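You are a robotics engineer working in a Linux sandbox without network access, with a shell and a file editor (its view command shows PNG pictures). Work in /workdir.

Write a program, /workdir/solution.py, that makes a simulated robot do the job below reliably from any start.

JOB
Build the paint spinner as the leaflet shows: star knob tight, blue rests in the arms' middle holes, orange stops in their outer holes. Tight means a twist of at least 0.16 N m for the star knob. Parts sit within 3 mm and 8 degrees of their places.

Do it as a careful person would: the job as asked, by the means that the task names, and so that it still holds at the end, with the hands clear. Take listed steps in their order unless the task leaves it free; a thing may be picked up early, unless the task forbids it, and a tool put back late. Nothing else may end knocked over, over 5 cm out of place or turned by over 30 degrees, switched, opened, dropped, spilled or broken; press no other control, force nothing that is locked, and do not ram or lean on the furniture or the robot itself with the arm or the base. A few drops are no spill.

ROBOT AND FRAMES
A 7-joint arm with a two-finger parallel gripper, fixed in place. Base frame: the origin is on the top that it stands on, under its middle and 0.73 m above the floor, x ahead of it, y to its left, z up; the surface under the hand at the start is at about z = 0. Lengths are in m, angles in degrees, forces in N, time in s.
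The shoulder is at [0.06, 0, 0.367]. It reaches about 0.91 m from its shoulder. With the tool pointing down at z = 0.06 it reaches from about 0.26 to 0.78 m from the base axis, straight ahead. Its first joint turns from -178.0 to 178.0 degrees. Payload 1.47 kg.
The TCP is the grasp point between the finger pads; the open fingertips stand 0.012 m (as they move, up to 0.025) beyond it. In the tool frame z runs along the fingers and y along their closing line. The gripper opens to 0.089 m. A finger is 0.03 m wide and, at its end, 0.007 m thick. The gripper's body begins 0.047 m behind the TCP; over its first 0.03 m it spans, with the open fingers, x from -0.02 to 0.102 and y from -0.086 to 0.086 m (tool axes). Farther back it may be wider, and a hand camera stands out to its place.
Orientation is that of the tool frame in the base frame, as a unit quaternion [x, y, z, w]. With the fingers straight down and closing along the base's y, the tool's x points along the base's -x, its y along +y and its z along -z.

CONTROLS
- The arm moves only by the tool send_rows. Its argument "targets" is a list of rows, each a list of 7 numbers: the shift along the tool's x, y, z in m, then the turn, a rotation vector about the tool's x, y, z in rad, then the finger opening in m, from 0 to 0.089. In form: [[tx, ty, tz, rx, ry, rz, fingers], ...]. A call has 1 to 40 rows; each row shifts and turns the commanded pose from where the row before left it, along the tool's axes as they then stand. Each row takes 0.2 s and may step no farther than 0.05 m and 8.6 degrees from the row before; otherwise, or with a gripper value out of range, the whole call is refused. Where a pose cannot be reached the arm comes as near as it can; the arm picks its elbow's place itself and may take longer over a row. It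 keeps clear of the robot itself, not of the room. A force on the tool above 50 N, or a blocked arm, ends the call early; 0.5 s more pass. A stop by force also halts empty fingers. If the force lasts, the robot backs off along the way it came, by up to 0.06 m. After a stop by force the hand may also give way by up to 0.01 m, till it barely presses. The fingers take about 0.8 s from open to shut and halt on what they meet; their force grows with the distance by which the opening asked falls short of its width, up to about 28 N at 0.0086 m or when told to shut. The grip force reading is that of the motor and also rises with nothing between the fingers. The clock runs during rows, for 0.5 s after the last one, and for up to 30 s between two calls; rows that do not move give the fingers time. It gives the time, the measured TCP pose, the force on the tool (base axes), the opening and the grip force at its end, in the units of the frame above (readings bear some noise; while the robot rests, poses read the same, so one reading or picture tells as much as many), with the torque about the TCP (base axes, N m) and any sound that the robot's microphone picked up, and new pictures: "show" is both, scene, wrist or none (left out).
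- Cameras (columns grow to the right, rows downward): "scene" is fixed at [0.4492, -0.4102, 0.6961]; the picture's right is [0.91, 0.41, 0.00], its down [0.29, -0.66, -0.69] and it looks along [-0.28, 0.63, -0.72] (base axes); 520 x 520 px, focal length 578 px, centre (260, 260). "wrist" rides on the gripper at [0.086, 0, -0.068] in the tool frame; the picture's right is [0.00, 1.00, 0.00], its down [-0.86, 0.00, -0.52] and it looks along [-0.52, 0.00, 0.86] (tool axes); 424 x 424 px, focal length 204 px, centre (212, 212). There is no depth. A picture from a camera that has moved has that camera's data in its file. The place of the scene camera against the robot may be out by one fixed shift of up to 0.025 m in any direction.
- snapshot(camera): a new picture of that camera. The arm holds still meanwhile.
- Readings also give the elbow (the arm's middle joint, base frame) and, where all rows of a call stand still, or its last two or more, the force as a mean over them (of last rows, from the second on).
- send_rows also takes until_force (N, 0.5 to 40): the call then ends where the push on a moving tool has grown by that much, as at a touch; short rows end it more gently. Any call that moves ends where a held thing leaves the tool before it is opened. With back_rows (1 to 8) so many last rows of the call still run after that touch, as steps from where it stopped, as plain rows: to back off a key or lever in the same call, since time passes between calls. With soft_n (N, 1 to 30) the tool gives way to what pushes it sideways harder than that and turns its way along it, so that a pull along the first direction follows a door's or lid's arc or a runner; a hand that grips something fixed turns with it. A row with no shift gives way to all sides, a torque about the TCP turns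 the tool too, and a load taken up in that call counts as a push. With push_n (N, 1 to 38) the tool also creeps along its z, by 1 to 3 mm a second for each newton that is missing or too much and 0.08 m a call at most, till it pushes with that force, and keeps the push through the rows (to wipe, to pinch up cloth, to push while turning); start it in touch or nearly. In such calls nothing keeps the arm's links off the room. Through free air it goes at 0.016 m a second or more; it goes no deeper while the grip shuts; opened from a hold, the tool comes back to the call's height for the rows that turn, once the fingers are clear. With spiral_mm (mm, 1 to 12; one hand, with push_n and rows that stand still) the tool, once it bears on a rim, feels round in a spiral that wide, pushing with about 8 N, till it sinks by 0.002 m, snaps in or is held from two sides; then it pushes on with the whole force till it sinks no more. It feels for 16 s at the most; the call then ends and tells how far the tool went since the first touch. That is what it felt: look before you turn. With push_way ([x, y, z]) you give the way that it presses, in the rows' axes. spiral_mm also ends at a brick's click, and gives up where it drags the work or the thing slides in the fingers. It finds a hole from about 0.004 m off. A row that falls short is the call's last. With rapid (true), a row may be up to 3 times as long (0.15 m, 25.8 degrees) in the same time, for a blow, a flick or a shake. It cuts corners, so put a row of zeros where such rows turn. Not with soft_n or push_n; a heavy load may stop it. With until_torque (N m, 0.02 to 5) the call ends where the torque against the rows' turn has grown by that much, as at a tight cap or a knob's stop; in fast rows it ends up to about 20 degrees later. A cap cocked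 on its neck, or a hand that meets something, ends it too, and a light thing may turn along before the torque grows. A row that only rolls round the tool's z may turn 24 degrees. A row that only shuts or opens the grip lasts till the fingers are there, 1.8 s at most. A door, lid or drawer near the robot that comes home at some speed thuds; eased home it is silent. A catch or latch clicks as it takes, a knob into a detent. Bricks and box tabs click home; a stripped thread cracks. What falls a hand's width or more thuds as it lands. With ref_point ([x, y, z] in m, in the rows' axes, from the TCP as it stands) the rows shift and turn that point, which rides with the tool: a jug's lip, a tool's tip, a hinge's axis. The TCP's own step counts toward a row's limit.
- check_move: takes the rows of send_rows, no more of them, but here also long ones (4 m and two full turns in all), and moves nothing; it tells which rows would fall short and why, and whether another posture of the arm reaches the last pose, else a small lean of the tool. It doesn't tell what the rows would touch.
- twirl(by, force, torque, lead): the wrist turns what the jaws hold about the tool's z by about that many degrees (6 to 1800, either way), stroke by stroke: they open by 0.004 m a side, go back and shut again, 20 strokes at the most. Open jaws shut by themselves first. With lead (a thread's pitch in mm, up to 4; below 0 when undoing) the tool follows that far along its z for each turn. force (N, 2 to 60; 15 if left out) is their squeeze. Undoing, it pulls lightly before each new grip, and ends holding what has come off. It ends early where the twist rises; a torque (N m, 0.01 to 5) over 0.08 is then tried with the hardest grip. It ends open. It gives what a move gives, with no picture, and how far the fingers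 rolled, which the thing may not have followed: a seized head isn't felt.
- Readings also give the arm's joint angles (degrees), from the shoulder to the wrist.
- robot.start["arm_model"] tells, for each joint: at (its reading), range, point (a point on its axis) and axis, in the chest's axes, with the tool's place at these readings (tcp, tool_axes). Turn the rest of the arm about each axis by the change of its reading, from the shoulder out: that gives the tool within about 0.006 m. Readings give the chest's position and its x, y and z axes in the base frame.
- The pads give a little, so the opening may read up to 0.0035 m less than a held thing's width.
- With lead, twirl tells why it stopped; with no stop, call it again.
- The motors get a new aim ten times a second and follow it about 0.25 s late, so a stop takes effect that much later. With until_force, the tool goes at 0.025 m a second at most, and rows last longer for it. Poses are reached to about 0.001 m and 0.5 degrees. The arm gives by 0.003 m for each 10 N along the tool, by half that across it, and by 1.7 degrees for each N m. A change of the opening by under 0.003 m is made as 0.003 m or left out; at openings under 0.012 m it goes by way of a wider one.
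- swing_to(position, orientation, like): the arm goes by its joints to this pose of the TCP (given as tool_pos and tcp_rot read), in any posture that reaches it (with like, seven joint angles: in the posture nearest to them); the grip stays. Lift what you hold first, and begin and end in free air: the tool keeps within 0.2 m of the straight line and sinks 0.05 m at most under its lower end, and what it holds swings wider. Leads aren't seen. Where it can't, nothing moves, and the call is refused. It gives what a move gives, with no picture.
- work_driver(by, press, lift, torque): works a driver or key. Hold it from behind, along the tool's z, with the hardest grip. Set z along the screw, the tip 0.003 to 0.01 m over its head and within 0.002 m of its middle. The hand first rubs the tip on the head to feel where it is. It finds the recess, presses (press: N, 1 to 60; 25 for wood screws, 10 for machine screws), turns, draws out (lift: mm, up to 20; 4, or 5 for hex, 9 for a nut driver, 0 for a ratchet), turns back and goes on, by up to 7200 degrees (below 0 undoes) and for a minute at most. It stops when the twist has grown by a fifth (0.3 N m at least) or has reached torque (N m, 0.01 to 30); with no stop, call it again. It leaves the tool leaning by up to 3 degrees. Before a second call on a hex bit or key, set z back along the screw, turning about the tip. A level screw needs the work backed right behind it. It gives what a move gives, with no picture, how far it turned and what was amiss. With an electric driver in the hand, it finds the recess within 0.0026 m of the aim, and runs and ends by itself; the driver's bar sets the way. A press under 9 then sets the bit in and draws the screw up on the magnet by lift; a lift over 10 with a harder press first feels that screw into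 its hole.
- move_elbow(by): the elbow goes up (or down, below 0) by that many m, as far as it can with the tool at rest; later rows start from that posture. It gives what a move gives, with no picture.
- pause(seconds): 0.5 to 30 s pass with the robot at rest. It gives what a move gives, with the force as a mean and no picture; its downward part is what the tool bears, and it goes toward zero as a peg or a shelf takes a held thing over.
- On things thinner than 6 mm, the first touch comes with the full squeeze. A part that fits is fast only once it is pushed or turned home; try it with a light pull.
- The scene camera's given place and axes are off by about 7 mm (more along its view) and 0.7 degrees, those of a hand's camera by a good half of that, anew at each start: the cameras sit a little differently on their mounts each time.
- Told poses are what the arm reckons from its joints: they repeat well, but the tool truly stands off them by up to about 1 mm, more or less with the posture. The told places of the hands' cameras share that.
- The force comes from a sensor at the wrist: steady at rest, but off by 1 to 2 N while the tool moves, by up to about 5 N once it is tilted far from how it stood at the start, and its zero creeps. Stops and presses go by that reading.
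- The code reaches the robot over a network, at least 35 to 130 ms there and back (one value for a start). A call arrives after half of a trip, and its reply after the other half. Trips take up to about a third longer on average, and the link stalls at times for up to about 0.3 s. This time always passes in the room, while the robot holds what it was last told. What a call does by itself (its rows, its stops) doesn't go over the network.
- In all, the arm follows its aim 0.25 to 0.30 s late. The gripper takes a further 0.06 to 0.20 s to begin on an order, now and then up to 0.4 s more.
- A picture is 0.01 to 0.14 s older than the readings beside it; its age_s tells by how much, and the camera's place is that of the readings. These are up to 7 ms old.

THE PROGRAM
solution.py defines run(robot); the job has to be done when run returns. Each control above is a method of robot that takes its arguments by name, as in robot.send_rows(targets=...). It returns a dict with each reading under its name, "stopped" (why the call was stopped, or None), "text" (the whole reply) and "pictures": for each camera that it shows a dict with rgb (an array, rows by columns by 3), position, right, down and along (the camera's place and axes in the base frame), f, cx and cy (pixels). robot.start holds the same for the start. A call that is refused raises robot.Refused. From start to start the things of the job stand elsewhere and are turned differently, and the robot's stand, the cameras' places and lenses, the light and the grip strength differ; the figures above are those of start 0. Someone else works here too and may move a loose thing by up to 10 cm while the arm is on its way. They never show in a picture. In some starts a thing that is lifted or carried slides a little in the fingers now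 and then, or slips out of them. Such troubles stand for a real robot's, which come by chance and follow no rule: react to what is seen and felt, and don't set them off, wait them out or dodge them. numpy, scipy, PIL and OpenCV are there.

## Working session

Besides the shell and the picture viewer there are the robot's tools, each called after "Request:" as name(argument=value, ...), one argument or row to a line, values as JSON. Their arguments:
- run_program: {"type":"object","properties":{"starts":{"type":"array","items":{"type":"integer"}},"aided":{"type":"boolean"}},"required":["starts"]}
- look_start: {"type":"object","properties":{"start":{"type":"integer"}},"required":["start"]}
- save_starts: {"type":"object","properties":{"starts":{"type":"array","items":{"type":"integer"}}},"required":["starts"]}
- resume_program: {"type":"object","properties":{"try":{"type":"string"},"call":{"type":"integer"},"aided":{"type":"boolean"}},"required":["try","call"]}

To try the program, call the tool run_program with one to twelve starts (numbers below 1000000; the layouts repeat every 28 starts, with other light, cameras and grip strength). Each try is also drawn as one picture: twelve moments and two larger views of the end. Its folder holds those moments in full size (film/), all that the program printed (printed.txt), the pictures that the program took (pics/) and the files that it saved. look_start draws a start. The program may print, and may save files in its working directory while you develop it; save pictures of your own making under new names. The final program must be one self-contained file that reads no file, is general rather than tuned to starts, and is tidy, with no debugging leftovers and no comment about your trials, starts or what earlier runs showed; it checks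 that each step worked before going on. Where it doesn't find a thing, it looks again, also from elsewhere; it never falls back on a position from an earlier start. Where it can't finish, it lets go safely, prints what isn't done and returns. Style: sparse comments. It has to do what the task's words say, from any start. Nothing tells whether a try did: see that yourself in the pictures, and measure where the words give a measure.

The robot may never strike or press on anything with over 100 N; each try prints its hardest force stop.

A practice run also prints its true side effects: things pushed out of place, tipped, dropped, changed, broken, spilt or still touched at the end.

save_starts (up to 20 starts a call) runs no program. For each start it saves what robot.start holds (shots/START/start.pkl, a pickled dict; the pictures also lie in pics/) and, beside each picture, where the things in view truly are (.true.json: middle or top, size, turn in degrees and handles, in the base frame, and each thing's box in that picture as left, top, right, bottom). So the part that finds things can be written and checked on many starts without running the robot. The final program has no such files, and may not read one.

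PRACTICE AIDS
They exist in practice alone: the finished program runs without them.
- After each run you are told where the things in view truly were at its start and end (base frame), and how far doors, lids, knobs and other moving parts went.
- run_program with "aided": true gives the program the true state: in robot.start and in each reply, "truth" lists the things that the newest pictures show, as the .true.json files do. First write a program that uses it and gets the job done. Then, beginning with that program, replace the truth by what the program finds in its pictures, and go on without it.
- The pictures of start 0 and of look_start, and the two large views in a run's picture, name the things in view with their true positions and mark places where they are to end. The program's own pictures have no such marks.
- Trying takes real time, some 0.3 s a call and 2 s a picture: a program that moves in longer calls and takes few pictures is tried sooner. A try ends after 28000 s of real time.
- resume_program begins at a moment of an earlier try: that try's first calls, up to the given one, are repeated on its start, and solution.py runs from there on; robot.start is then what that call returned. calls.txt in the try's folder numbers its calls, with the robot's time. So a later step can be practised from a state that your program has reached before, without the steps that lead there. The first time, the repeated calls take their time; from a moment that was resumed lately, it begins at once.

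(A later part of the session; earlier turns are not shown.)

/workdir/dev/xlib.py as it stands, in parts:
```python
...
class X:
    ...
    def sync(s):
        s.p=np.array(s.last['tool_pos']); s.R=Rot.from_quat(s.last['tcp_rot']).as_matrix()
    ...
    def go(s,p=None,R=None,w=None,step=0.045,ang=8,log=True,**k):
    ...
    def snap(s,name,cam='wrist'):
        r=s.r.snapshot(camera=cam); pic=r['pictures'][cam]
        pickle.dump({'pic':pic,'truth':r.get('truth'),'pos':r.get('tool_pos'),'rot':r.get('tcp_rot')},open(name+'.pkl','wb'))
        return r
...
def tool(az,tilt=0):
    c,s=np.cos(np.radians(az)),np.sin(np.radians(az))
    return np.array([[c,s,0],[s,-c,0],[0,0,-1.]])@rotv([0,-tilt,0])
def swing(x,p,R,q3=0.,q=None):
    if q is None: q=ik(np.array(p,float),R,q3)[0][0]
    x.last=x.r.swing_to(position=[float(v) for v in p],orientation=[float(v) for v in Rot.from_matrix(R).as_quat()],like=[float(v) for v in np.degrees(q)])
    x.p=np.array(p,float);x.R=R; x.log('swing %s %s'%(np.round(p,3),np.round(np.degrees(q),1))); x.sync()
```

View /workdir/runs/005_start0/film.png

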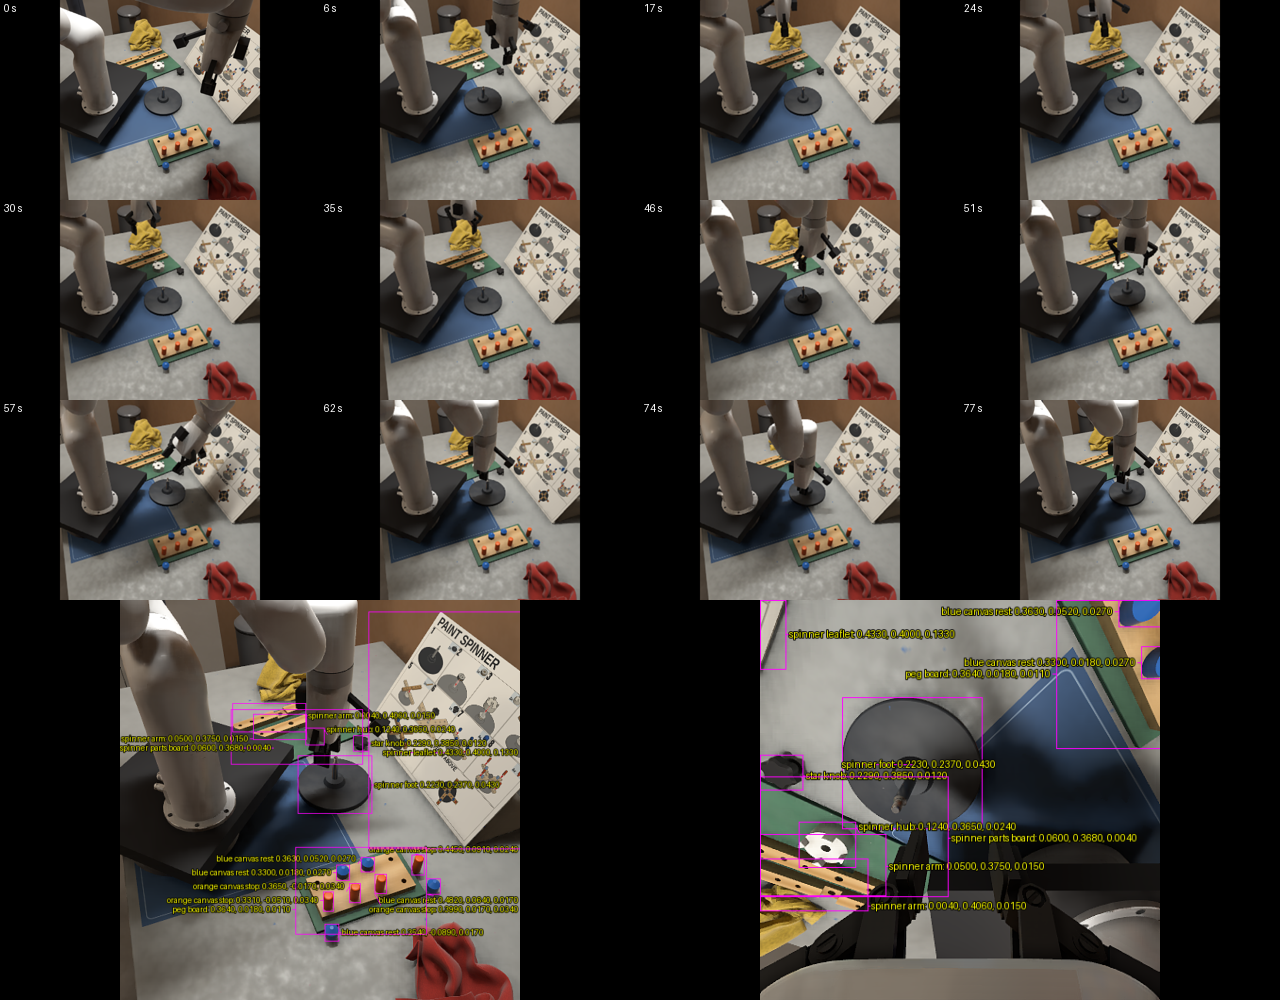

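```bash
cd /workdir; python3 - <<'EOF'
import pickle
for k in range(5,11):
    n=('c%d' if k<6 else 'f%d')%k
    d=pickle.load(open(f'runs/005_start0/{n}.pkl','rb')); print(n,d['pos'],[t['centre'] for t in d['truth'] if 'foot' in t['name']])
EOF
cat >> dev/xlib.py <<'EOF'
def tip(w): return 0.012+np.sqrt(0.055**2-(w/2-0.009)**2)-0.042
def short(x,t=''):
    l=x.last; print(t,'t',l['time_s'],l['tool_pos'],'F',l['contact_force'],'T',l['ft_torque'],'w',l['width'],l['grip_force'],'|',l['stopped'],{k:v for k,v in l.items() if k not in STD})
STD={'stopped','text','time_s','tool_pos','tcp_rot','contact_force','ft_torque','width','grip_force','joint angles','elbow','chest position','chest axes','truth','pictures',"joints allow a turn about the tool's z of"}
X.log=short
def mv(x,p=None,R=None,**k):
    x.sync(); return x.go(p,R,**k)
def grip(x,w):
    x.w=w; x.last=x.r.send_rows(targets=[[0,0,0,0,0,0,w]]); short(x,'grip')
def thing(x,name,k=0):
    return [t for t in x.last['truth'] if name in t['name']][k]
def tell(x,*names):
    r=x.r.snapshot(camera='scene')
    for t in r['truth']:
        if any(n in t['name'] for n in names): print('   >',t['name'],t['centre'],t['yaw'],t['tilt'],t['foot_top_z'])
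EOF
cat > dev/e3.py <<'EOF'
def run(robot):
    x=X(robot)
    F=np.array([0.29,0.02,0]); Z=np.array([0,0,1.])
    def pick(name,c,ztip,az,wo,wp):
        R=tool(az); c=np.array([c[0],c[1],0])
        swing(x,c+Z*0.18,R); grip(x,wo)
        mv(x,c+Z*0.1,R,log=False); x.snap(name+'_above')
        mv(x,c+Z*(ztip+tip(wp)),R); x.snap(name+'_pre'); grip(x,0)
        x.snap(name+'_grip')
        mv(x,c+Z*0.18,R); x.snap(name+'_held')
        return ztip+tip(wp)
    def put(name,c,az,z0,z1,wo):
        R=tool(az); c=np.array([c[0],c[1],0])
        swing(x,c+Z*0.18,R)
        mv(x,c+Z*z0,R); mv(x,c+Z*z0,R,log=False); x.snap(name+'_over')
        mv(x,c+Z*z1,R,until_force=4)
        x.snap(name+'_down'); tell(x,name,'foot')
        x.last=robot.send_rows(targets=[[0,0,0,0,0,0,0]]*5,push_n=8,spiral_mm=3); short(x,'spiral'); print(x.last['text'][-300:])
        x.sync(); mv(x,x.p-Z*0.03,until_force=5)
        tell(x,name,'foot')
        grip(x,wo)
        x.sync(); mv(x,[x.p[0],x.p[1],0.18]); x.snap(name+'_done'); tell(x,name,'foot')
    mv(x,x.p+Z*0.05)
    swing(x,[0.33,0.0,0.36],tool(0))
    h=pick('bearing',[0.215,0.202],0.010,60,0.055,0.034)-0.008
    put('bearing',F,0,0.092+h,0.01+h,0.05)
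    h=pick('hub',[0.295,0.205],0.014,45,0.075,0.055)-0.008
    put('hub',F,0,0.092+h,0.02+h,0.07)
    h=pick('arm',[0.305-0.045,0.328],0.010,0,0.044,0.028)-0.008
    d=np.array([np.cos(np.pi/4),-np.sin(np.pi/4),0])
    put('arm',F-0.045*d,-45,0.092+h,0.04+h,0.04)
EOF
cat dev/xlib.py dev/e3.py > solution.py
```

```text
c5 None [[0.226, 0.184, 0.043]]
f6 None [[0.226, 0.184, 0.043]]
f7 None [[0.226, 0.184, 0.043]]
f8 None [[0.224, 0.215, 0.043]]
f9 None [[0.223, 0.237, 0.043]]
f10 None [[0.223, 0.237, 0.043]]
```

Request:
run_program(
  starts=[7],
  aided=true,
)

```text
start 7: the program ran to its end; ended at 96 s after 74 calls; force stops 0; side effects: none; picture: runs/006_start7/film.png
truly, at the start (base frame, m): spinner foot middle [0.29, 0.02, 0.043], turned -90.0 degrees; thrust bearing middle [0.215, 0.202, 0.013], turned -90.0 degrees; spinner hub middle [0.295, 0.205, 0.024], turned -90.0 degrees; spinner arm middle [0.305, 0.328, 0.015], turned 0.0 degrees; spinner arm middle [0.305, 0.272, 0.015], turned 0.0 degrees; blue canvas rest middle [0.156, -0.177, 0.011], turned 70.0 degrees; blue canvas rest middle [0.244, -0.17, 0.027], turned -89.0 degrees; blue canvas rest middle [0.292, -0.169, 0.027], turned -89.0 degrees; blue canvas rest middle [0.351, -0.14, 0.025], turned 48.0 degrees; orange canvas stop middle [0.197, -0.221, 0.034], turned -89.0 degrees; orange canvas stop middle [0.245, -0.22, 0.034], turned -89.0 degrees; orange canvas stop middle [0.293, -0.219, 0.034], turned -89.0 degrees; orange canvas stop middle [0.341, -0.218, 0.034], turned -89.0 degrees; star knob middle [0.443, 0.193, 0.02], turned -111.0 degrees; spinner leaflet middle [0.609, -0.008, 0.133], turned -89.0 degrees; peg board middle [0.268, -0.195, 0.011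], turned -89.0 degrees
truly, at the end (base frame, m): spinner foot middle [0.29, 0.02, 0.043], turned -90.0 degrees; spinner hub middle [0.29, 0.02, 0.052], turned -131.0 degrees; spinner arm middle [0.29, 0.02, 0.065], turned -40.0 degrees; spinner arm middle [0.305, 0.272, 0.015], turned 0.0 degrees; blue canvas rest middle [0.156, -0.177, 0.011], turned 70.0 degrees; blue canvas rest middle [0.244, -0.17, 0.027], turned -89.0 degrees; blue canvas rest middle [0.292, -0.169, 0.027], turned -89.0 degrees; blue canvas rest middle [0.351, -0.14, 0.025], turned 48.0 degrees; orange canvas stop middle [0.197, -0.221, 0.034], turned -89.0 degrees; orange canvas stop middle [0.245, -0.22, 0.034], turned -89.0 degrees; orange canvas stop middle [0.293, -0.219, 0.034], turned -89.0 degrees; orange canvas stop middle [0.341, -0.218, 0.034], turned -89.0 degrees; star knob middle [0.443, 0.193, 0.02], turned -111.0 degrees; spinner parts board middle [0.305, 0.26, 0.004], turned -90.0 degrees; peg board middle [0.268, -0.195, 0.011], turned -89.0 degrees; spinner leaflet middle [0.609, -0.008, 0.133], turned -89.0 degrees
, 0.1803] F [0.2, 0.3, -0.3] T [-0.04, 0.05, -0.01] w 0.0281 27.2 | None {}
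swing [0.258 0.052 0.18 ] [ 14.7 -45.    0.  179.4  -0.   45.5  59.7] t 69.0 [0.2576, 0.0514, 0.18] F [0.3, 0.2, -0.5] T [-0.01, 0.07, -0.01] w 0.0281 27.9 | None {}
go [0.2582 0.0518 0.1188] t 71.1 [0.2593, 0.0526, 0.1187] F [0.0, -0.1, -0.6] T [0.03, 0.04, 0.0] w 0.0281 27.5 | None {}
go [0.2582 0.0518 0.0668] t 74.4 [0.258, 0.0519, 0.084] F [0.3, 0.1, -0.7] T [0.0, 0.06, 0.0] w 0.0281 27.8 | stopped in row 2: the force on the tool changed by as much as was asked; the commanded pose now lies on the row's line, as far along as the tool got {'stopped in row 2': "the force on the tool changed by as much as was asked; the commanded pose now lies on the row's line, as far along as the tool got"}
   > spinner foot [0.29, 0.02, 0.043] -90.0 0 [0.0, 0.086]
   > spinner arm [0.29, 0.02, 0.066] -45.0 1 [0.056, 0.076]
   > spinner arm [0.305, 0.272, 0.015] 0.0 180 [0.008, 0.022]
spiral t 91.8 [0.2559, 0.0503, 0.0805] F [1.3, 0.1, 12.4] T [-0.16, -0.1, 0.0] w 0.0281 27.4 | None {'mean force': [0.91, 0.47, 6.91], 'the tool went since the first touch': [-0.0018, -0.0015, -0.0026]}
, -94.3, 173.5, -85.6, 33.6, 111.3]
elbow: [0.0839, -0.17, 0.6101]
joints allow a turn about the tool's z of: [80.0, -280.0]
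the tool went since the first touch: [-0.0018, -0.0015, -0.0026]
chest position: [0.0001, 0.0001, 0.367]
chest axes: [[1.0, 0.0, 0.0001], [0.0, 1.0, 0.0], [-0.0001, 0.0, 1.0]]
go [0.2559 0.0503 0.0505] t 92.8 [0.2558, 0.0501, 0.0809] F [2.8, -0.2, -0.1] T [-0.02, -0.01, 0.06] w 0.0281 27.5 | stopped in row 1: the force on the tool changed by as much as was asked; the commanded pose now lies on the row's line, as far along as the tool got {'stopped in row 1': "the force on the tool changed by as much as was asked; the commanded pose now lies on the row's line, as far along as the tool got"}
   > spinner foot [0.29, 0.02, 0.043] -90.0 0 [0.0, 0.086]
   > spinner arm [0.289, 0.021, 0.073] -42.0 11 [0.044, 0.103]
   > spinner arm [0.305, 0.272, 0.015] 0.0 180 [0.008, 0.022]
grip t 94.0 [0.2537, 0.05, 0.0805] F [0.1, 0.3, -0.1] T [-0.04, 0.02, 0.0] w 0.0403 0.1 | None {'mean force': [0.81, 0.18, 0.06]}
go [0.2537 0.05   0.18  ] t 95.2 [0.2543, 0.0495, 0.1803] F [0.1, 0.1, -0.4] T [-0.01, 0.01, 0.0] w 0.0403 0.1 | None {}
   > spinner foot [0.29, 0.02, 0.043] -90.0 0 [0.0, 0.086]
   > spinner arm [0.29, 0.02, 0.065] -40.0 0 [0.058, 0.072]
   > spinner arm [0.305, 0.272, 0.015] 0.0 180 [0.008, 0.022]
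```

```bash
cd /workdir; sed -i "s/{k:v for k,v in l.items() if k not in STD})/{k:v for k,v in l.items() if k not in STD and not k.startswith('stopped')})/; s/'|',l\['stopped'\],{/'|',(l['stopped'] or '')[:60],{/" dev/xlib.py; grep -v -e '^chest' -e '^elbow' -e '^joints' runs/006_start7/printed.txt | sed -e "s/; the commanded pose.*//" | cut -c1-260 | head -52
cat > dev/mont.py <<'EOF'
import sys,pickle
from PIL import Image
run=sys.argv[1]; names=sys.argv[2].split(','); cols=int(sys.argv[3]) if len(sys.argv)>3 else 4
box=tuple(map(int,sys.argv[4].split(','))) if len(sys.argv)>4 else (0,0,424,424); sc=float(sys.argv[5]) if len(sys.argv)>5 else 1
w,h=int((box[2]-box[0])*sc),int((box[3]-box[1])*sc)
W=Image.new('RGB',(w*cols,h*((len(names)+cols-1)//cols)))
for k,n in enumerate(names):
    if n[0].isdigit(): im=Image.open(f'runs/{run}/pics/{int(n):03d}_wrist.png')
    else: im=Image.fromarray(pickle.load(open(f'runs/{run}/{n}.pkl','rb'))['pic']['rgb'])
    W.paste(im.crop(box).resize((w,h),Image.LANCZOS),(k%cols*w,k//cols*h))
W.save('pics/m.png')
EOF
python3 dev/mont.py 006_start7 bearing_pre,bearing_held,bearing_over,bearing_done,hub_pre,hub_held,hub_over,hub_done,arm_pre,arm_over,arm_down,arm_done 4 92,100,332,340 1.7
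```

```text
go [ 0.4503 -0.1926  0.3458] t 1.0 [0.4497, -0.1924, 0.3455] F [0.2, -0.4, -0.2] T [0.07, 0.03, 0.0] w 0.0889 0.0 | None {}
swing [0.33 0.   0.36] [  0.  -42.    0.  146.9   0.   75.1   0. ] t 4.8 [0.33, 0.0005, 0.3601] F [-0.1, -0.1, -0.3] T [0.02, -0.01, 0.0] w 0.0889 0.1 | None {}
swing [0.215 0.202 0.18 ] [ 52.5 -28.3   0.  170.5  -0.   37.8  -7.5] t 6.7 [0.2146, 0.2021, 0.1797] F [-0.1, 0.1, -0.3] T [-0.01, -0.01, 0.0] w 0.0889 0.0 | None {}
grip t 8.1 [0.2146, 0.2022, 0.1798] F [0.2, 0.1, -0.3] T [-0.01, 0.02, 0.0] w 0.0547 0.0 | None {'mean force': [0.06, 0.04, -0.19]}
go [0.215  0.202  0.0344] t 10.3 [0.2154, 0.2025, 0.0344] F [-0.4, 0.0, -0.1] T [0.02, -0.05, 0.0] w 0.0547 0.2 | None {}
grip t 11.8 [0.2152, 0.2024, 0.0345] F [0.0, 0.0, 0.0] T [0.01, -0.01, 0.0] w 0.0338 28.1 | None {'mean force': [-0.13, -0.08, 0.1]}
go [0.215 0.202 0.18 ] t 13.5 [0.2149, 0.2013, 0.18] F [0.0, -0.2, -0.8] T [0.0, 0.02, 0.0] w 0.0338 27.4 | None {}
swing [0.29 0.02 0.18] [  5.  -35.4   0.  174.8  -0.   40.6   5. ] t 15.4 [0.29, 0.0197, 0.1796] F [0.0, 0.0, -0.8] T [0.0, 0.02, 0.0] w 0.0338 28.1 | None {}
go [0.29   0.02   0.1184] t 16.4 [0.2901, 0.0201, 0.1188] F [0.0, -0.3, -0.5] T [0.03, 0.0, 0.0] w 0.0338 27.8 | None {}
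go [0.29   0.02   0.0364] t 21.0 [0.2902, 0.0199, 0.0516] F [0.3, -0.1, -0.6] T [0.02, -0.01, 0.0] w 0.0338 28.3 | stopped in row 2: the force on the tool changed by as much as was asked
   > spinner foot [0.29, 0.02, 0.043] -90.0 0 [0.0, 0.086]
   > thrust bearing [0.289, 0.02, 0.032] -150.0 0 [0.027, 0.037]
spiral t 26.6 [0.2905, 0.0194, 0.0508] F [-0.2, 0.5, 0.6] T [0.01, 0.01, 0.0] w 0.0338 27.3 | stopped in row 5: it sank and bears again, or is held from two sides
of: [230.0, -240.0]
the tool went since the first touch: [0.0004, -0.0007, -0.0005]
stopped in row 5: it sank and bears again, or is held from two sides
go [0.2905 0.0194 0.0208] t 27.6 [0.2906, 0.0194, 0.0507] F [0.4, 0.3, -0.5] T [-0.01, 0.05, 0.0] w 0.0338 28.0 | stopped in row 1: the force on the tool changed by as much as was asked
   > spinner foot [0.29, 0.02, 0.043] -90.0 0 [0.0, 0.086]
   > thrust bearing [0.29, 0.02, 0.031] -150.0 0 [0.026, 0.036]
grip t 29.0 [0.2906, 0.0195, 0.0506] F [-0.1, 0.1, -0.3] T [-0.01, -0.02, 0.0] w 0.0502 0.1 | None {'mean force': [0.04, 0.08, -0.12]}
go [0.2906 0.0195 0.18  ] t 30.4 [0.291, 0.02, 0.1799] F [-0.1, -0.1, -0.4] T [0.02, 0.0, 0.0] w 0.0502 0.0 | None {}
   > spinner foot [0.29, 0.02, 0.043] -90.0 0 [0.0, 0.086]
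   > thrust bearing [0.29, 0.02, 0.031] -150.0 0 [0.026, 0.036]
swing [0.295 0.205 0.18 ] [ 41.1 -14.7   0.  159.8  -0.   34.8  -3.9] t 32.2 [0.2952, 0.205, 0.1796] F [0.2, 0.0, 0.0] T [0.02, 0.02, 0.0] w 0.0502 0.0 | None {}
grip t 33.5 [0.2951, 0.2047, 0.1796] F [0.0, -0.1, 0.1] T [0.01, 0.0, 0.0] w 0.0749 0.1 | None {'mean force': [0.05, -0.03, -0.05]}
go [0.295  0.205  0.0358] t 35.6 [0.295, 0.2047, 0.0352] F [-0.4, -0.3, 0.1] T [0.05, -0.05, -0.01] w 0.0749 0.1 | None {}
grip t 37.7 [0.2948, 0.2046, 0.0353] F [-0.1, -0.2, 0.3] T [0.03, 0.0, 0.0] w 0.0547 28.1 | None {'mean force': [-0.04, -0.09, 0.26]}
go [0.295 0.205 0.18 ] t 39.4 [0.2946, 0.2047, 0.1799] F [-0.1, -0.1, -0.5] T [0.02, -0.01, 0.0] w 0.0547 27.8 | None {}
swing [0.29 0.02 0.18] [  5.  -35.4   0.  174.8  -0.   40.6   5. ] t 41.2 [0.2898, 0.0196, 0.1803] F [0.0, 0.2, -0.4] T [-0.04, 0.0, 0.0] w 0.0547 27.7 | None {}
go [0.29   0.02   0.1198] t 42.2 [0.2895, 0.0205, 0.1192] F [-0.1, 0.2, -0.4] T [-0.03, 0.0, 0.0] w 0.0547 27.7 | None {}
go [0.29   0.02   0.0478] t 46.4 [0.29, 0.0198, 0.0633] F [-2.9, -0.2, 1.0] T [0.03, 0.03, 0.01] w 0.0547 28.1 | stopped in row 2: the force on the tool changed by as much as was asked
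   > spinner foot [0.29, 0.02, 0.043] -90.0 0 [0.0, 0.086]
   > spinner hub [0.29, 0.02, 0.052] -135.0 0 [0.036, 0.067]
spiral t 53.5 [0.2899, 0.0204, 0.0635] F [-0.4, -1.5, -1.0] T [0.02, -0.03, 0.0] w 0.0547 27.4 | stopped in row 5: it sank and bears again, or is held from two sides
 of: [220.0, -230.0]
the tool went since the first touch: [-0.0003, 0.0004, 0.0001]
stopped in row 5: it sank and bears again, or is held from two sides
go [0.2899 0.0204 0.0335] t 54.5 [0.29, 0.0204, 0.0633] F [-0.5, -1.0, 1.8] T [0.03, 0.03, 0.0] w 0.0547 27.5 | stopped in row 1: the force on the tool changed by as much as was asked
   > spinner foot [0.29, 0.02, 0.043] -90.0 0 [0.0, 0.086]
   > spinner hub [0.29, 0.02, 0.052] -135.0 0 [0.036, 0.067]
grip t 55.9 [0.2899, 0.0204, 0.0633] F [0.0, 0.1, -0.2] T [0.0, 0.0, 0.01] w 0.0699 0.0 | None {'mean force': [-0.1, -0.17, 0.0]}
go [0.2899 0.0204 0.18  ] t 57.1 [0.2891, 0.0204, 0.1801] F [-0.2, -0.1, 0.3] T [0.04, -0.01, 0.0] w 0.0699 0.1 | None {}
   > spinner foot [0.29, 0.02, 0.043] -90.0 0 [0.0, 0.086]
   > spinner hub [0.29, 0.02, 0.052] -135.0 0 [0.036, 0.067]
swing [0.26  0.328 0.18 ] [ 58.6  -1.2   0.  145.8   0.   35.4  58.6] t 59.9 [0.2607, 0.3275, 0.1798] F [0.0, 0.1, 0.1] T [-0.01, 0.0, 0.0] w 0.0699 0.0 | None {}
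grip t 61.9 [0.2597, 0.3283, 0.18] F [0.2, -0.2, 0.1] T [0.03, 0.04, 0.0] w 0.0441 0.0 | None {'mean force': [0.09, 0.03, -0.02]}
go [0.26   0.328  0.0348] t 64.1 [0.2607, 0.3283, 0.035] F [0.0, 0.1, 0.0] T [-0.01, 0.0, -0.01] w 0.0441 0.0 | None {}
grip t 65.5 [0.2602, 0.3279, 0.0346] F [-0.2, -0.1, 0.2] T [0.01, -0.08, 0.0] w 0.0281 28.1 | None {'mean force': [0.07, 0.0, -0.04]}
go [0.26  0.328 0.18 ] t 67.0 [0.2593, 0.3278, 0.1803] F [0.2, 0.3, -0.3] T [-0.04, 0.05, -0.01] w 0.0281 27.2 | None {}
swing [0.258 0.052 0.18 ] [ 14.7 -45.    0.  179.4  -0.   45.5  59.7] t 69.0 [0.2576, 0.0514, 0.18] F [0.3, 0.2, -0.5] T [-0.01, 0.07, -0.01] w 0.0281 27.9 | None {}
go [0.2582 0.0518 0.1188] t 71.1 [0.2593, 0.0526, 0.1187] F [0.0, -0.1, -0.6] T [0.03, 0.04, 0.0] w 0.0281 27.5 | None {}
go [0.2582 0.0518 0.0668] t 74.4 [0.258, 0.0519, 0.084] F [0.3, 0.1, -0.7] T [0.0, 0.06, 0.0] w 0.0281 27.8 | stopped in row 2: the force on the tool changed by as much as was asked
```

View /workdir/pics/m.png

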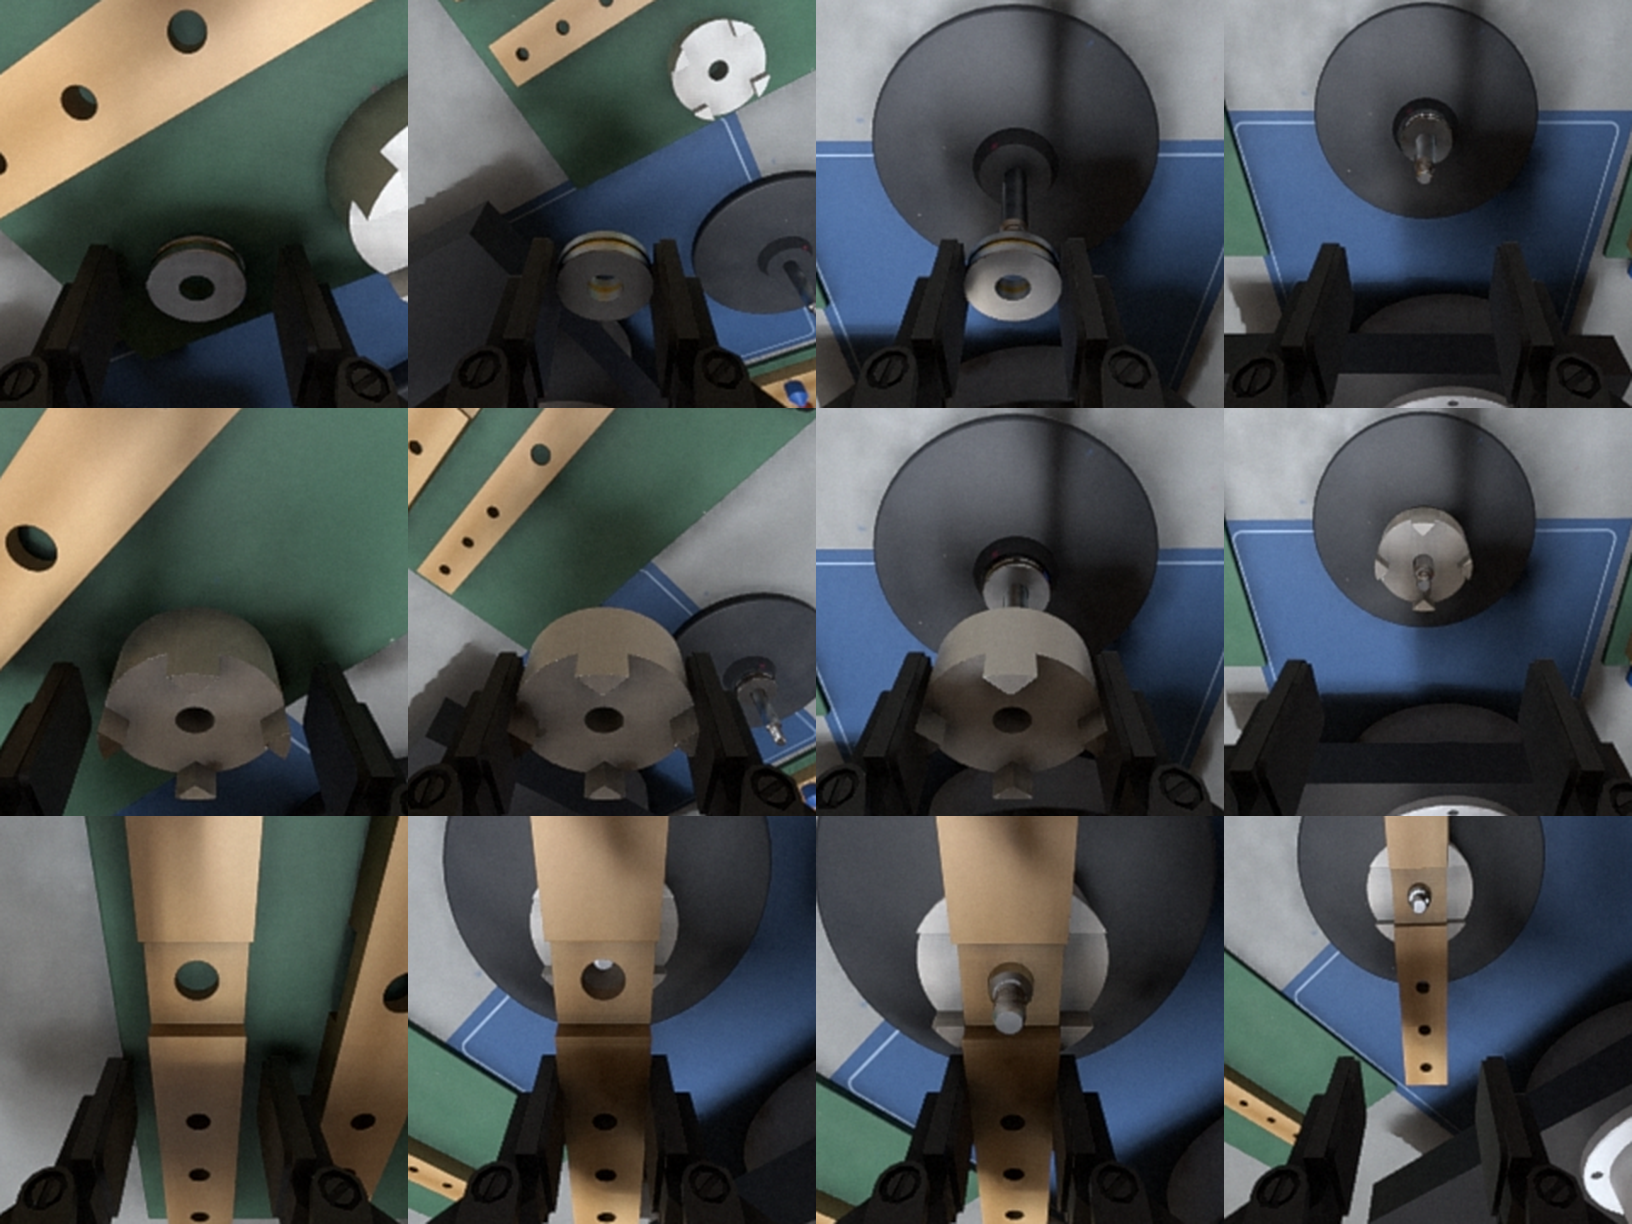

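```bash
cd /workdir; tail -2 runs/006_start7/calls.txt; cat > dev/e4.py <<'EOF'
def run(robot):
    x=X(robot)
    F=np.array([0.29,0.02,0]); Z=np.array([0,0,1.])
    def pick(name,c,ztip,az,wo,wp):
        R=tool(az); c=np.array([c[0],c[1],0])
        swing(x,c+Z*0.18,R); grip(x,wo)
        mv(x,c+Z*0.1,R,log=False); x.snap(name+'_above')
        mv(x,c+Z*(ztip+tip(wp)),R); x.snap(name+'_pre'); grip(x,0)
        mv(x,c+Z*0.18,R); x.snap(name+'_held')
        return ztip+tip(wp)
    def put(name,c,az,z0,z1,wo=None):
        R=tool(az); c=np.array([c[0],c[1],0])
        swing(x,c+Z*0.18,R)
        mv(x,c+Z*z0,R); mv(x,c+Z*z0,R,log=False); x.snap(name+'_over')
        mv(x,c+Z*z1,R,until_force=3)
        x.snap(name+'_down'); tell(x,name,'foot')
        if wo: 
            grip(x,wo)
            x.sync(); mv(x,[x.p[0],x.p[1],0.18]); x.snap(name+'_done'); tell(x,name,'foot')
    h=pick('arm',[0.305-0.045,0.272],0.010,0,0.044,0.028)-0.008
    a=np.radians(50);d=np.array([np.cos(a),np.sin(a),0])
    put('arm',F+0.045*d,50+180-360,0.092+h,0.04+h,0.04)
    h=pick('knob',[0.443,0.193],0.018,-111+120,0.055,0.033)-0.008
    put('knob',F,0,0.092+h,0.06+h)
    for k in range(6):
        x.last=robot.twirl(by=720,lead=1.25,torque=0.25); print(x.last['text']); x.sync(); tell(x,'knob','foot','arm'); x.snap('tw%d'%k)
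        if x.last['stopped']: break
    mv(x,[x.p[0],x.p[1],0.18]); x.snap('knob_done')
EOF
cat dev/xlib.py dev/e4.py > solution.py
```

```text
73 95.3 s snapshot
74 95.5 s snapshot
```

Request:
resume_program(
  try="006_start7",
  call=74,
  aided=true,
)

```text
start 7: the program ran to its end; ended at 315 s after 50 calls; force stops 0; side effects: none; picture: runs/007_start7/film.png
truly, at the start (base frame, m): spinner foot middle [0.29, 0.02, 0.043], turned -90.0 degrees; thrust bearing middle [0.215, 0.202, 0.013], turned -90.0 degrees; spinner hub middle [0.295, 0.205, 0.024], turned -90.0 degrees; spinner arm middle [0.305, 0.328, 0.015], turned 0.0 degrees; spinner arm middle [0.305, 0.272, 0.015], turned 0.0 degrees; blue canvas rest middle [0.156, -0.177, 0.011], turned 70.0 degrees; blue canvas rest middle [0.244, -0.17, 0.027], turned -89.0 degrees; blue canvas rest middle [0.292, -0.169, 0.027], turned -89.0 degrees; blue canvas rest middle [0.351, -0.14, 0.025], turned 48.0 degrees; orange canvas stop middle [0.197, -0.221, 0.034], turned -89.0 degrees; orange canvas stop middle [0.245, -0.22, 0.034], turned -89.0 degrees; orange canvas stop middle [0.293, -0.219, 0.034], turned -89.0 degrees; orange canvas stop middle [0.341, -0.218, 0.034], turned -89.0 degrees; star knob middle [0.443, 0.193, 0.02], turned -111.0 degrees; spinner leaflet middle [0.609, -0.008, 0.133], turned -89.0 degrees; peg board middle [0.268, -0.195, 0.011], turned -89.0 degrees
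truly, at the end (base frame, m): spinner foot middle [0.29, 0.02, 0.043], turned -90.0 degrees; spinner hub middle [0.29, 0.02, 0.052], turned -131.0 degrees; spinner arm middle [0.29, 0.02, 0.065], turned -40.0 degrees; spinner arm middle [0.29, 0.02, 0.065], turned -130.0 degrees; blue canvas rest middle [0.156, -0.177, 0.011], turned 70.0 degrees; blue canvas rest middle [0.244, -0.17, 0.027], turned -89.0 degrees; blue canvas rest middle [0.292, -0.169, 0.027], turned -89.0 degrees; blue canvas rest middle [0.351, -0.14, 0.025], turned 48.0 degrees; orange canvas stop middle [0.197, -0.221, 0.034], turned -89.0 degrees; orange canvas stop middle [0.245, -0.22, 0.034], turned -89.0 degrees; orange canvas stop middle [0.293, -0.219, 0.034], turned -89.0 degrees; orange canvas stop middle [0.341, -0.218, 0.034], turned -89.0 degrees; star knob middle [0.29, 0.02, 0.085], turned 85.0 degrees; peg board middle [0.268, -0.195, 0.011], turned -89.0 degrees; spinner parts board middle [0.305, 0.26, 0.004], turned -90.0 degrees; spinner leaflet middle [0.609, -0.008, 0.133], turned -89.0 degrees
0], [0.0, 0.0, 1.0]]
fingers rolled: 720.0
strokes: 6
   > spinner foot [0.29, 0.02, 0.043] -90.0 0 [0.0, 0.086]
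   > spinner arm [0.29, 0.02, 0.065] -40.0 0 [0.058, 0.072]
   > spinner arm [0.29, 0.02, 0.065] -130.0 180 [0.058, 0.072]
   > star knob [0.29, 0.02, 0.091] -120.0 0 [0.079, 0.103]
time_s: 234.3
tool_pos: [0.2898, 0.0202, 0.114]
tcp_rot: [1.0, -0.011, -0.002, 0.006]
contact_force: [-0.1, 0.0, 0.0]
mean force: [-0.11, -0.05, 0.09]
ft_torque: [0.0, -0.02, 0.0]
width: 0.0517
grip_force: 0.2
joint angles: [2.0, -14.4, 4.3, 176.7, 1.5, 18.0, 6.0]
elbow: [0.0379, 0.003, 0.6638]
chest position: [0.0001, 0.0001, 0.367]
chest axes: [[1.0, 0.0, 0.0], [0.0, 1.0, 0.0], [0.0, 0.0, 1.0]]
fingers rolled: 720.0
strokes: 6
   > spinner foot [0.29, 0.02, 0.043] -90.0 0 [0.0, 0.086]
   > spinner arm [0.29, 0.02, 0.065] -40.0 0 [0.058, 0.072]
   > spinner arm [0.29, 0.02, 0.065] -130.0 180 [0.058, 0.072]
   > star knob [0.29, 0.02, 0.088] -121.0 0 [0.076, 0.101]
time_s: 288.5
tool_pos: [0.2897, 0.0202, 0.1113]
tcp_rot: [1.0, -0.013, -0.001, 0.006]
contact_force: [-0.4, -0.1, -0.1]
mean force: [-0.52, 0.03, 0.12]
ft_torque: [0.01, -0.06, 0.0]
width: 0.0517
grip_force: 0.1
joint angles: [1.6, -13.5, 4.8, 176.8, 1.7, 16.9, 6.2]
elbow: [0.042, 0.004, 0.6641]
chest position: [0.0001, 0.0001, 0.367]
chest axes: [[1.0, 0.0, 0.0], [0.0, 1.0, 0.0], [0.0, 0.0, 1.0]]
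fingers rolled: 720.0
strokes: 6
   > spinner foot [0.29, 0.02, 0.043] -90.0 0 [0.0, 0.086]
   > spinner arm [0.29, 0.02, 0.065] -40.0 0 [0.058, 0.072]
   > spinner arm [0.29, 0.02, 0.065] -130.0 180 [0.058, 0.072]
   > star knob [0.29, 0.02, 0.086] -121.0 0 [0.074, 0.098]
time_s: 313.3
tool_pos: [0.2895, 0.0202, 0.1108]
tcp_rot: [0.984, 0.18, -0.002, 0.008]
contact_force: [-0.4, -0.1, -0.2]
mean force: [-0.32, -0.01, -0.12]
ft_torque: [0.02, -0.05, 0.0]
width: 0.0517
grip_force: 0.0
joint angles: [4.2, -13.4, 1.2, 176.9, -2.4, 16.6, -13.0]
elbow: [0.043, -0.0, 0.6641]
chest position: [0.0001, 0.0001, 0.367]
chest axes: [[1.0, 0.0, 0.0], [0.0, 1.0, 0.0], [0.0, 0.0, 1.0]]
fingers rolled: 144.0
strokes: 4
stopped: the twist at the wrist rose to the torque asked for
   > spinner foot [0.29, 0.02, 0.043] -90.0 0 [0.0, 0.086]
   > spinner arm [0.29, 0.02, 0.065] -40.0 0 [0.058, 0.072]
   > spinner arm [0.29, 0.02, 0.065] -130.0 180 [0.058, 0.072]
   > star knob [0.29, 0.02, 0.085] 85.0 0 [0.073, 0.098]
go [0.2895 0.0202 0.18  ] t 314.5 [0.2891, 0.0199, 0.1801] F [-0.3, 0.0, -0.1] T [0.0, -0.04, 0.0] w 0.0 20.8 |  {}
```

```bash
cd /workdir; grep -v -e '^chest' -e '^elbow' -e '^joint' -e ^tcp_rot -e ^mean -e ^contact -e ^grip_f runs/007_start7/printed.txt | sed -e "s/; the commanded pose.*//" | cut -c1-200 | head -48
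python3 dev/mont.py 007_start7 arm_over,arm_down,arm_done,knob_pre,knob_held,knob_over,knob_down,knob_done 4 92,100,332,340 1.7
```

```text
swing [0.26  0.272 0.18 ] [ 53.7  -9.5   0.  154.9   0.   34.6  53.7] t 97.6 [0.2602, 0.2725, 0.1799] F [-0.1, 0.0, 0.1] T [0.0, -0.02, 0.0] w 0.0403 0.1 |  {}
grip t 98.9 [0.2603, 0.2722, 0.1798] F [-0.1, 0.1, -0.1] T [-0.01, -0.02, -0.01] w 0.0445 0.0 |  {'mean force': [-0.11, 0.0, 0.0]}
go [0.26   0.272  0.0348] t 101.1 [0.2603, 0.2717, 0.0355] F [-0.3, 0.1, 0.3] T [-0.01, -0.05, 0.0] w 0.0445 0.1 |  {}
grip t 103.0 [0.2601, 0.2717, 0.0351] F [0.1, 0.1, 0.0] T [-0.02, 0.07, 0.0] w 0.0281 28.0 |  {'mean force': [0.0, 0.27, 0.24]}
go [0.26  0.272 0.18 ] t 104.5 [0.2605, 0.2718, 0.1796] F [0.1, 0.3, -0.5] T [-0.04, 0.04, -0.01] w 0.0281 27.9 |  {}
swing [0.319 0.054 0.18 ] [ 11.9 -25.6   0.  168.6   0.   36.9 141.9] t 107.2 [0.3184, 0.0545, 0.1795] F [-0.1, 0.1, -0.8] T [0.01, -0.03, 0.0] w 0.0281 26.9 |  {}
go [0.3189 0.0545 0.1188] t 108.2 [0.3182, 0.0543, 0.1193] F [-0.2, 0.4, -0.8] T [-0.04, -0.03, 0.0] w 0.0281 28.2 |  {}
go [0.3189 0.0545 0.0668] t 111.2 [0.3191, 0.0543, 0.093] F [0.1, 0.2, -0.8] T [-0.01, 0.0, -0.01] w 0.0281 28.5 | stopped in row 2: the force on the tool changed by as much a {}
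   > spinner foot [0.29, 0.02, 0.043] -90.0 0 [0.0, 0.086]
   > spinner arm [0.29, 0.02, 0.065] -40.0 0 [0.058, 0.072]
   > spinner arm [0.291, 0.021, 0.074] -130.0 179 [0.065, 0.082]
grip t 112.5 [0.3192, 0.0543, 0.0931] F [0.0, 0.2, -0.2] T [-0.03, 0.0, -0.01] w 0.0395 0.0 |  {'mean force': [0.01, 0.26, -0.3]}
go [0.3192 0.0543 0.18  ] t 113.5 [0.3189, 0.0543, 0.1792] F [0.0, 0.2, 0.1] T [-0.02, 0.0, -0.01] w 0.0395 0.0 |  {}
   > spinner foot [0.29, 0.02, 0.043] -90.0 0 [0.0, 0.086]
   > spinner arm [0.29, 0.02, 0.065] -40.0 0 [0.058, 0.072]
   > spinner arm [0.29, 0.02, 0.065] -130.0 180 [0.058, 0.072]
swing [0.443 0.193 0.18 ] [ 26.7   6.2   0.  136.5  -0.   37.2  17.7] t 117.0 [0.443, 0.1928, 0.1799] F [-0.1, 0.2, -0.4] T [-0.02, -0.01, -0.01] w 0.0395 0.0 |  {}
grip t 118.3 [0.4427, 0.193, 0.18] F [0.0, 0.1, -0.2] T [-0.01, -0.01, 0.0] w 0.0555 0.1 |  {'mean force': [-0.04, 0.15, -0.16]}
go [0.443  0.193  0.0425] t 120.5 [0.4415, 0.1929, 0.0415] F [0.0, 0.5, 0.2] T [-0.06, -0.01, 0.0] w 0.0555 0.0 |  {}
grip t 122.3 [0.4412, 0.1927, 0.0416] F [0.1, 0.4, 0.2] T [-0.05, 0.01, -0.01] w 0.035 27.4 |  {'mean force': [-0.03, 0.26, 0.1]}
go [0.443 0.193 0.18 ] t 123.8 [0.4427, 0.193, 0.1802] F [0.0, 0.4, -0.6] T [-0.06, 0.0, -0.01] w 0.035 27.6 |  {}
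swing [0.29 0.02 0.18] [  5.  -35.4   0.  174.8  -0.   40.6   5. ] t 125.7 [0.2899, 0.0198, 0.1798] F [-0.1, 0.3, -0.4] T [-0.04, -0.01, -0.01] w 0.035 28.5 |  {}
go [0.29   0.02   0.1265] t 126.7 [0.2894, 0.0201, 0.1263] F [-0.3, 0.0, -0.3] T [0.0, -0.03, 0.0] w 0.035 28.1 |  {}
go [0.29   0.02   0.0945] t 129.0 [0.2908, 0.0196, 0.1195] F [-0.1, 0.3, 0.1] T [-0.04, -0.03, -0.01] w 0.035 27.4 | stopped in row 1: the force on the tool changed by as much a {}
   > spinner foot [0.29, 0.02, 0.043] -90.0 0 [0.0, 0.086]
   > star knob [0.292, 0.02, 0.098] -120.0 2 [0.085, 0.111]
time_s: 180.2
tool_pos: [0.2898, 0.0202, 0.1159]
ft_torque: [-0.02, 0.0, -0.01]
width: 0.0517
fingers rolled: 720.0
strokes: 6
   > spinner foot [0.29, 0.02, 0.043] -90.0 0 [0.0, 0.086]
   > spinner arm [0.29, 0.02, 0.065] -40.0 0 [0.058, 0.072]
   > spinner arm [0.29, 0.02, 0.065] -130.0 180 [0.058, 0.072]
   > star knob [0.29, 0.02, 0.091] -120.0 0 [0.079, 0.103]
time_s: 234.3
tool_pos: [0.2898, 0.0202, 0.114]
ft_torque: [0.0, -0.02, 0.0]
width: 0.0517
fingers rolled: 720.0
strokes: 6
   > spinner foot [0.29, 0.02, 0.043] -90.0 0 [0.0, 0.086]
   > spinner arm [0.29, 0.02, 0.065] -40.0 0 [0.058, 0.072]
   > spinner arm [0.29, 0.02, 0.065] -130.0 180 [0.058, 0.072]
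   > star knob [0.29, 0.02, 0.088] -121.0 0 [0.076, 0.101]
time_s: 288.5
tool_pos: [0.2897, 0.0202, 0.1113]
```

View /workdir/pics/m.png

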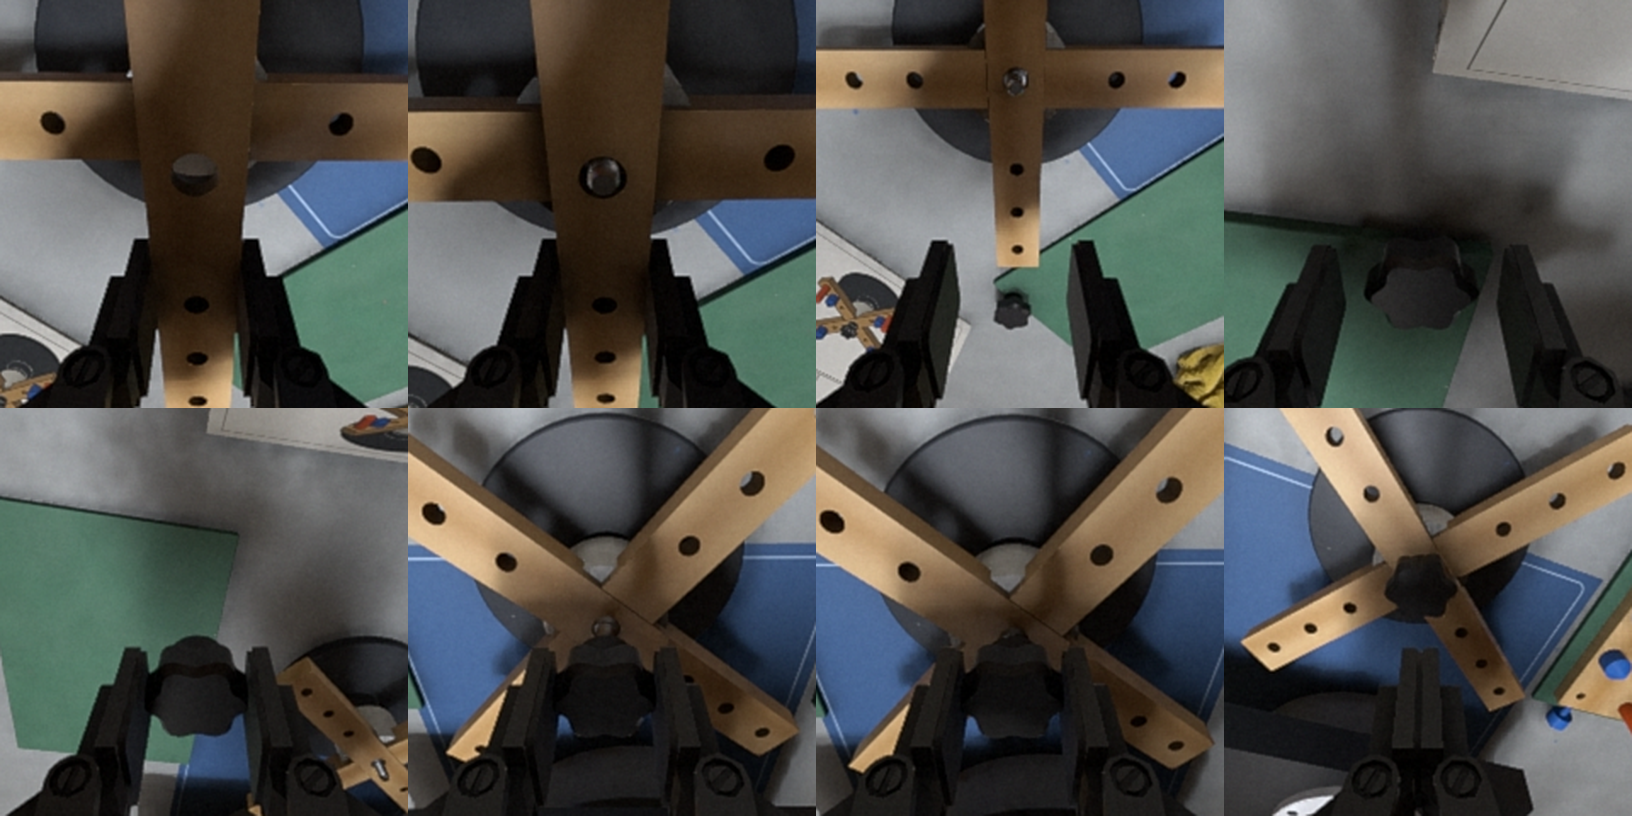

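```bash
cd /workdir; cat > dev/t4.py <<'EOF'
import pickle, numpy as np, cv2
from PIL import Image
from scipy.spatial.transform import Rotation as Rot
ims=[]
for s,plane in ((0,'x'),(1,'x'),(4,'y'),(19,'y')):
    d=pickle.load(open(f'shots/{s}/start.pkl','rb')); c=d['pictures']['scene']
    R=Rot.from_quat(d['tcp_rot']).as_matrix(); p=np.array(d['tool_pos'])
    a=np.arange(-0.12,0.13,0.0006); z=np.arange(-0.30,0.04,0.0006)
    P=p+a[None,:,None]*R[:,0 if plane=='x' else 1]+z[:,None,None]*R[:,2]-c['position']
    D=P@c['along']; u=c['cx']+c['f']*(P@c['right'])/D-0.5; v=c['cy']+c['f']*(P@c['down'])/D-0.5
    im=cv2.remap(c['rgb'],u.astype('f4'),v.astype('f4'),cv2.INTER_CUBIC); im=(255*(im/255.)**0.55).astype('u1')
    for g in np.arange(-0.3,0.15,0.05):
        col=(255,0,0) if abs(g)<1e-6 else (255,255,0)
        k=int(round((g+0.30)/0.0006)); cv2.line(im,(0,k),(999,k),col,1)
        k=int(round((g+0.12)/0.0006)); cv2.line(im,(k,0),(k,999),col,1)
    ims.append(im)
Image.fromarray(np.hstack(ims)).save('pics/m.png')
EOF
python3 dev/t4.py
```

```text
(no output)
```

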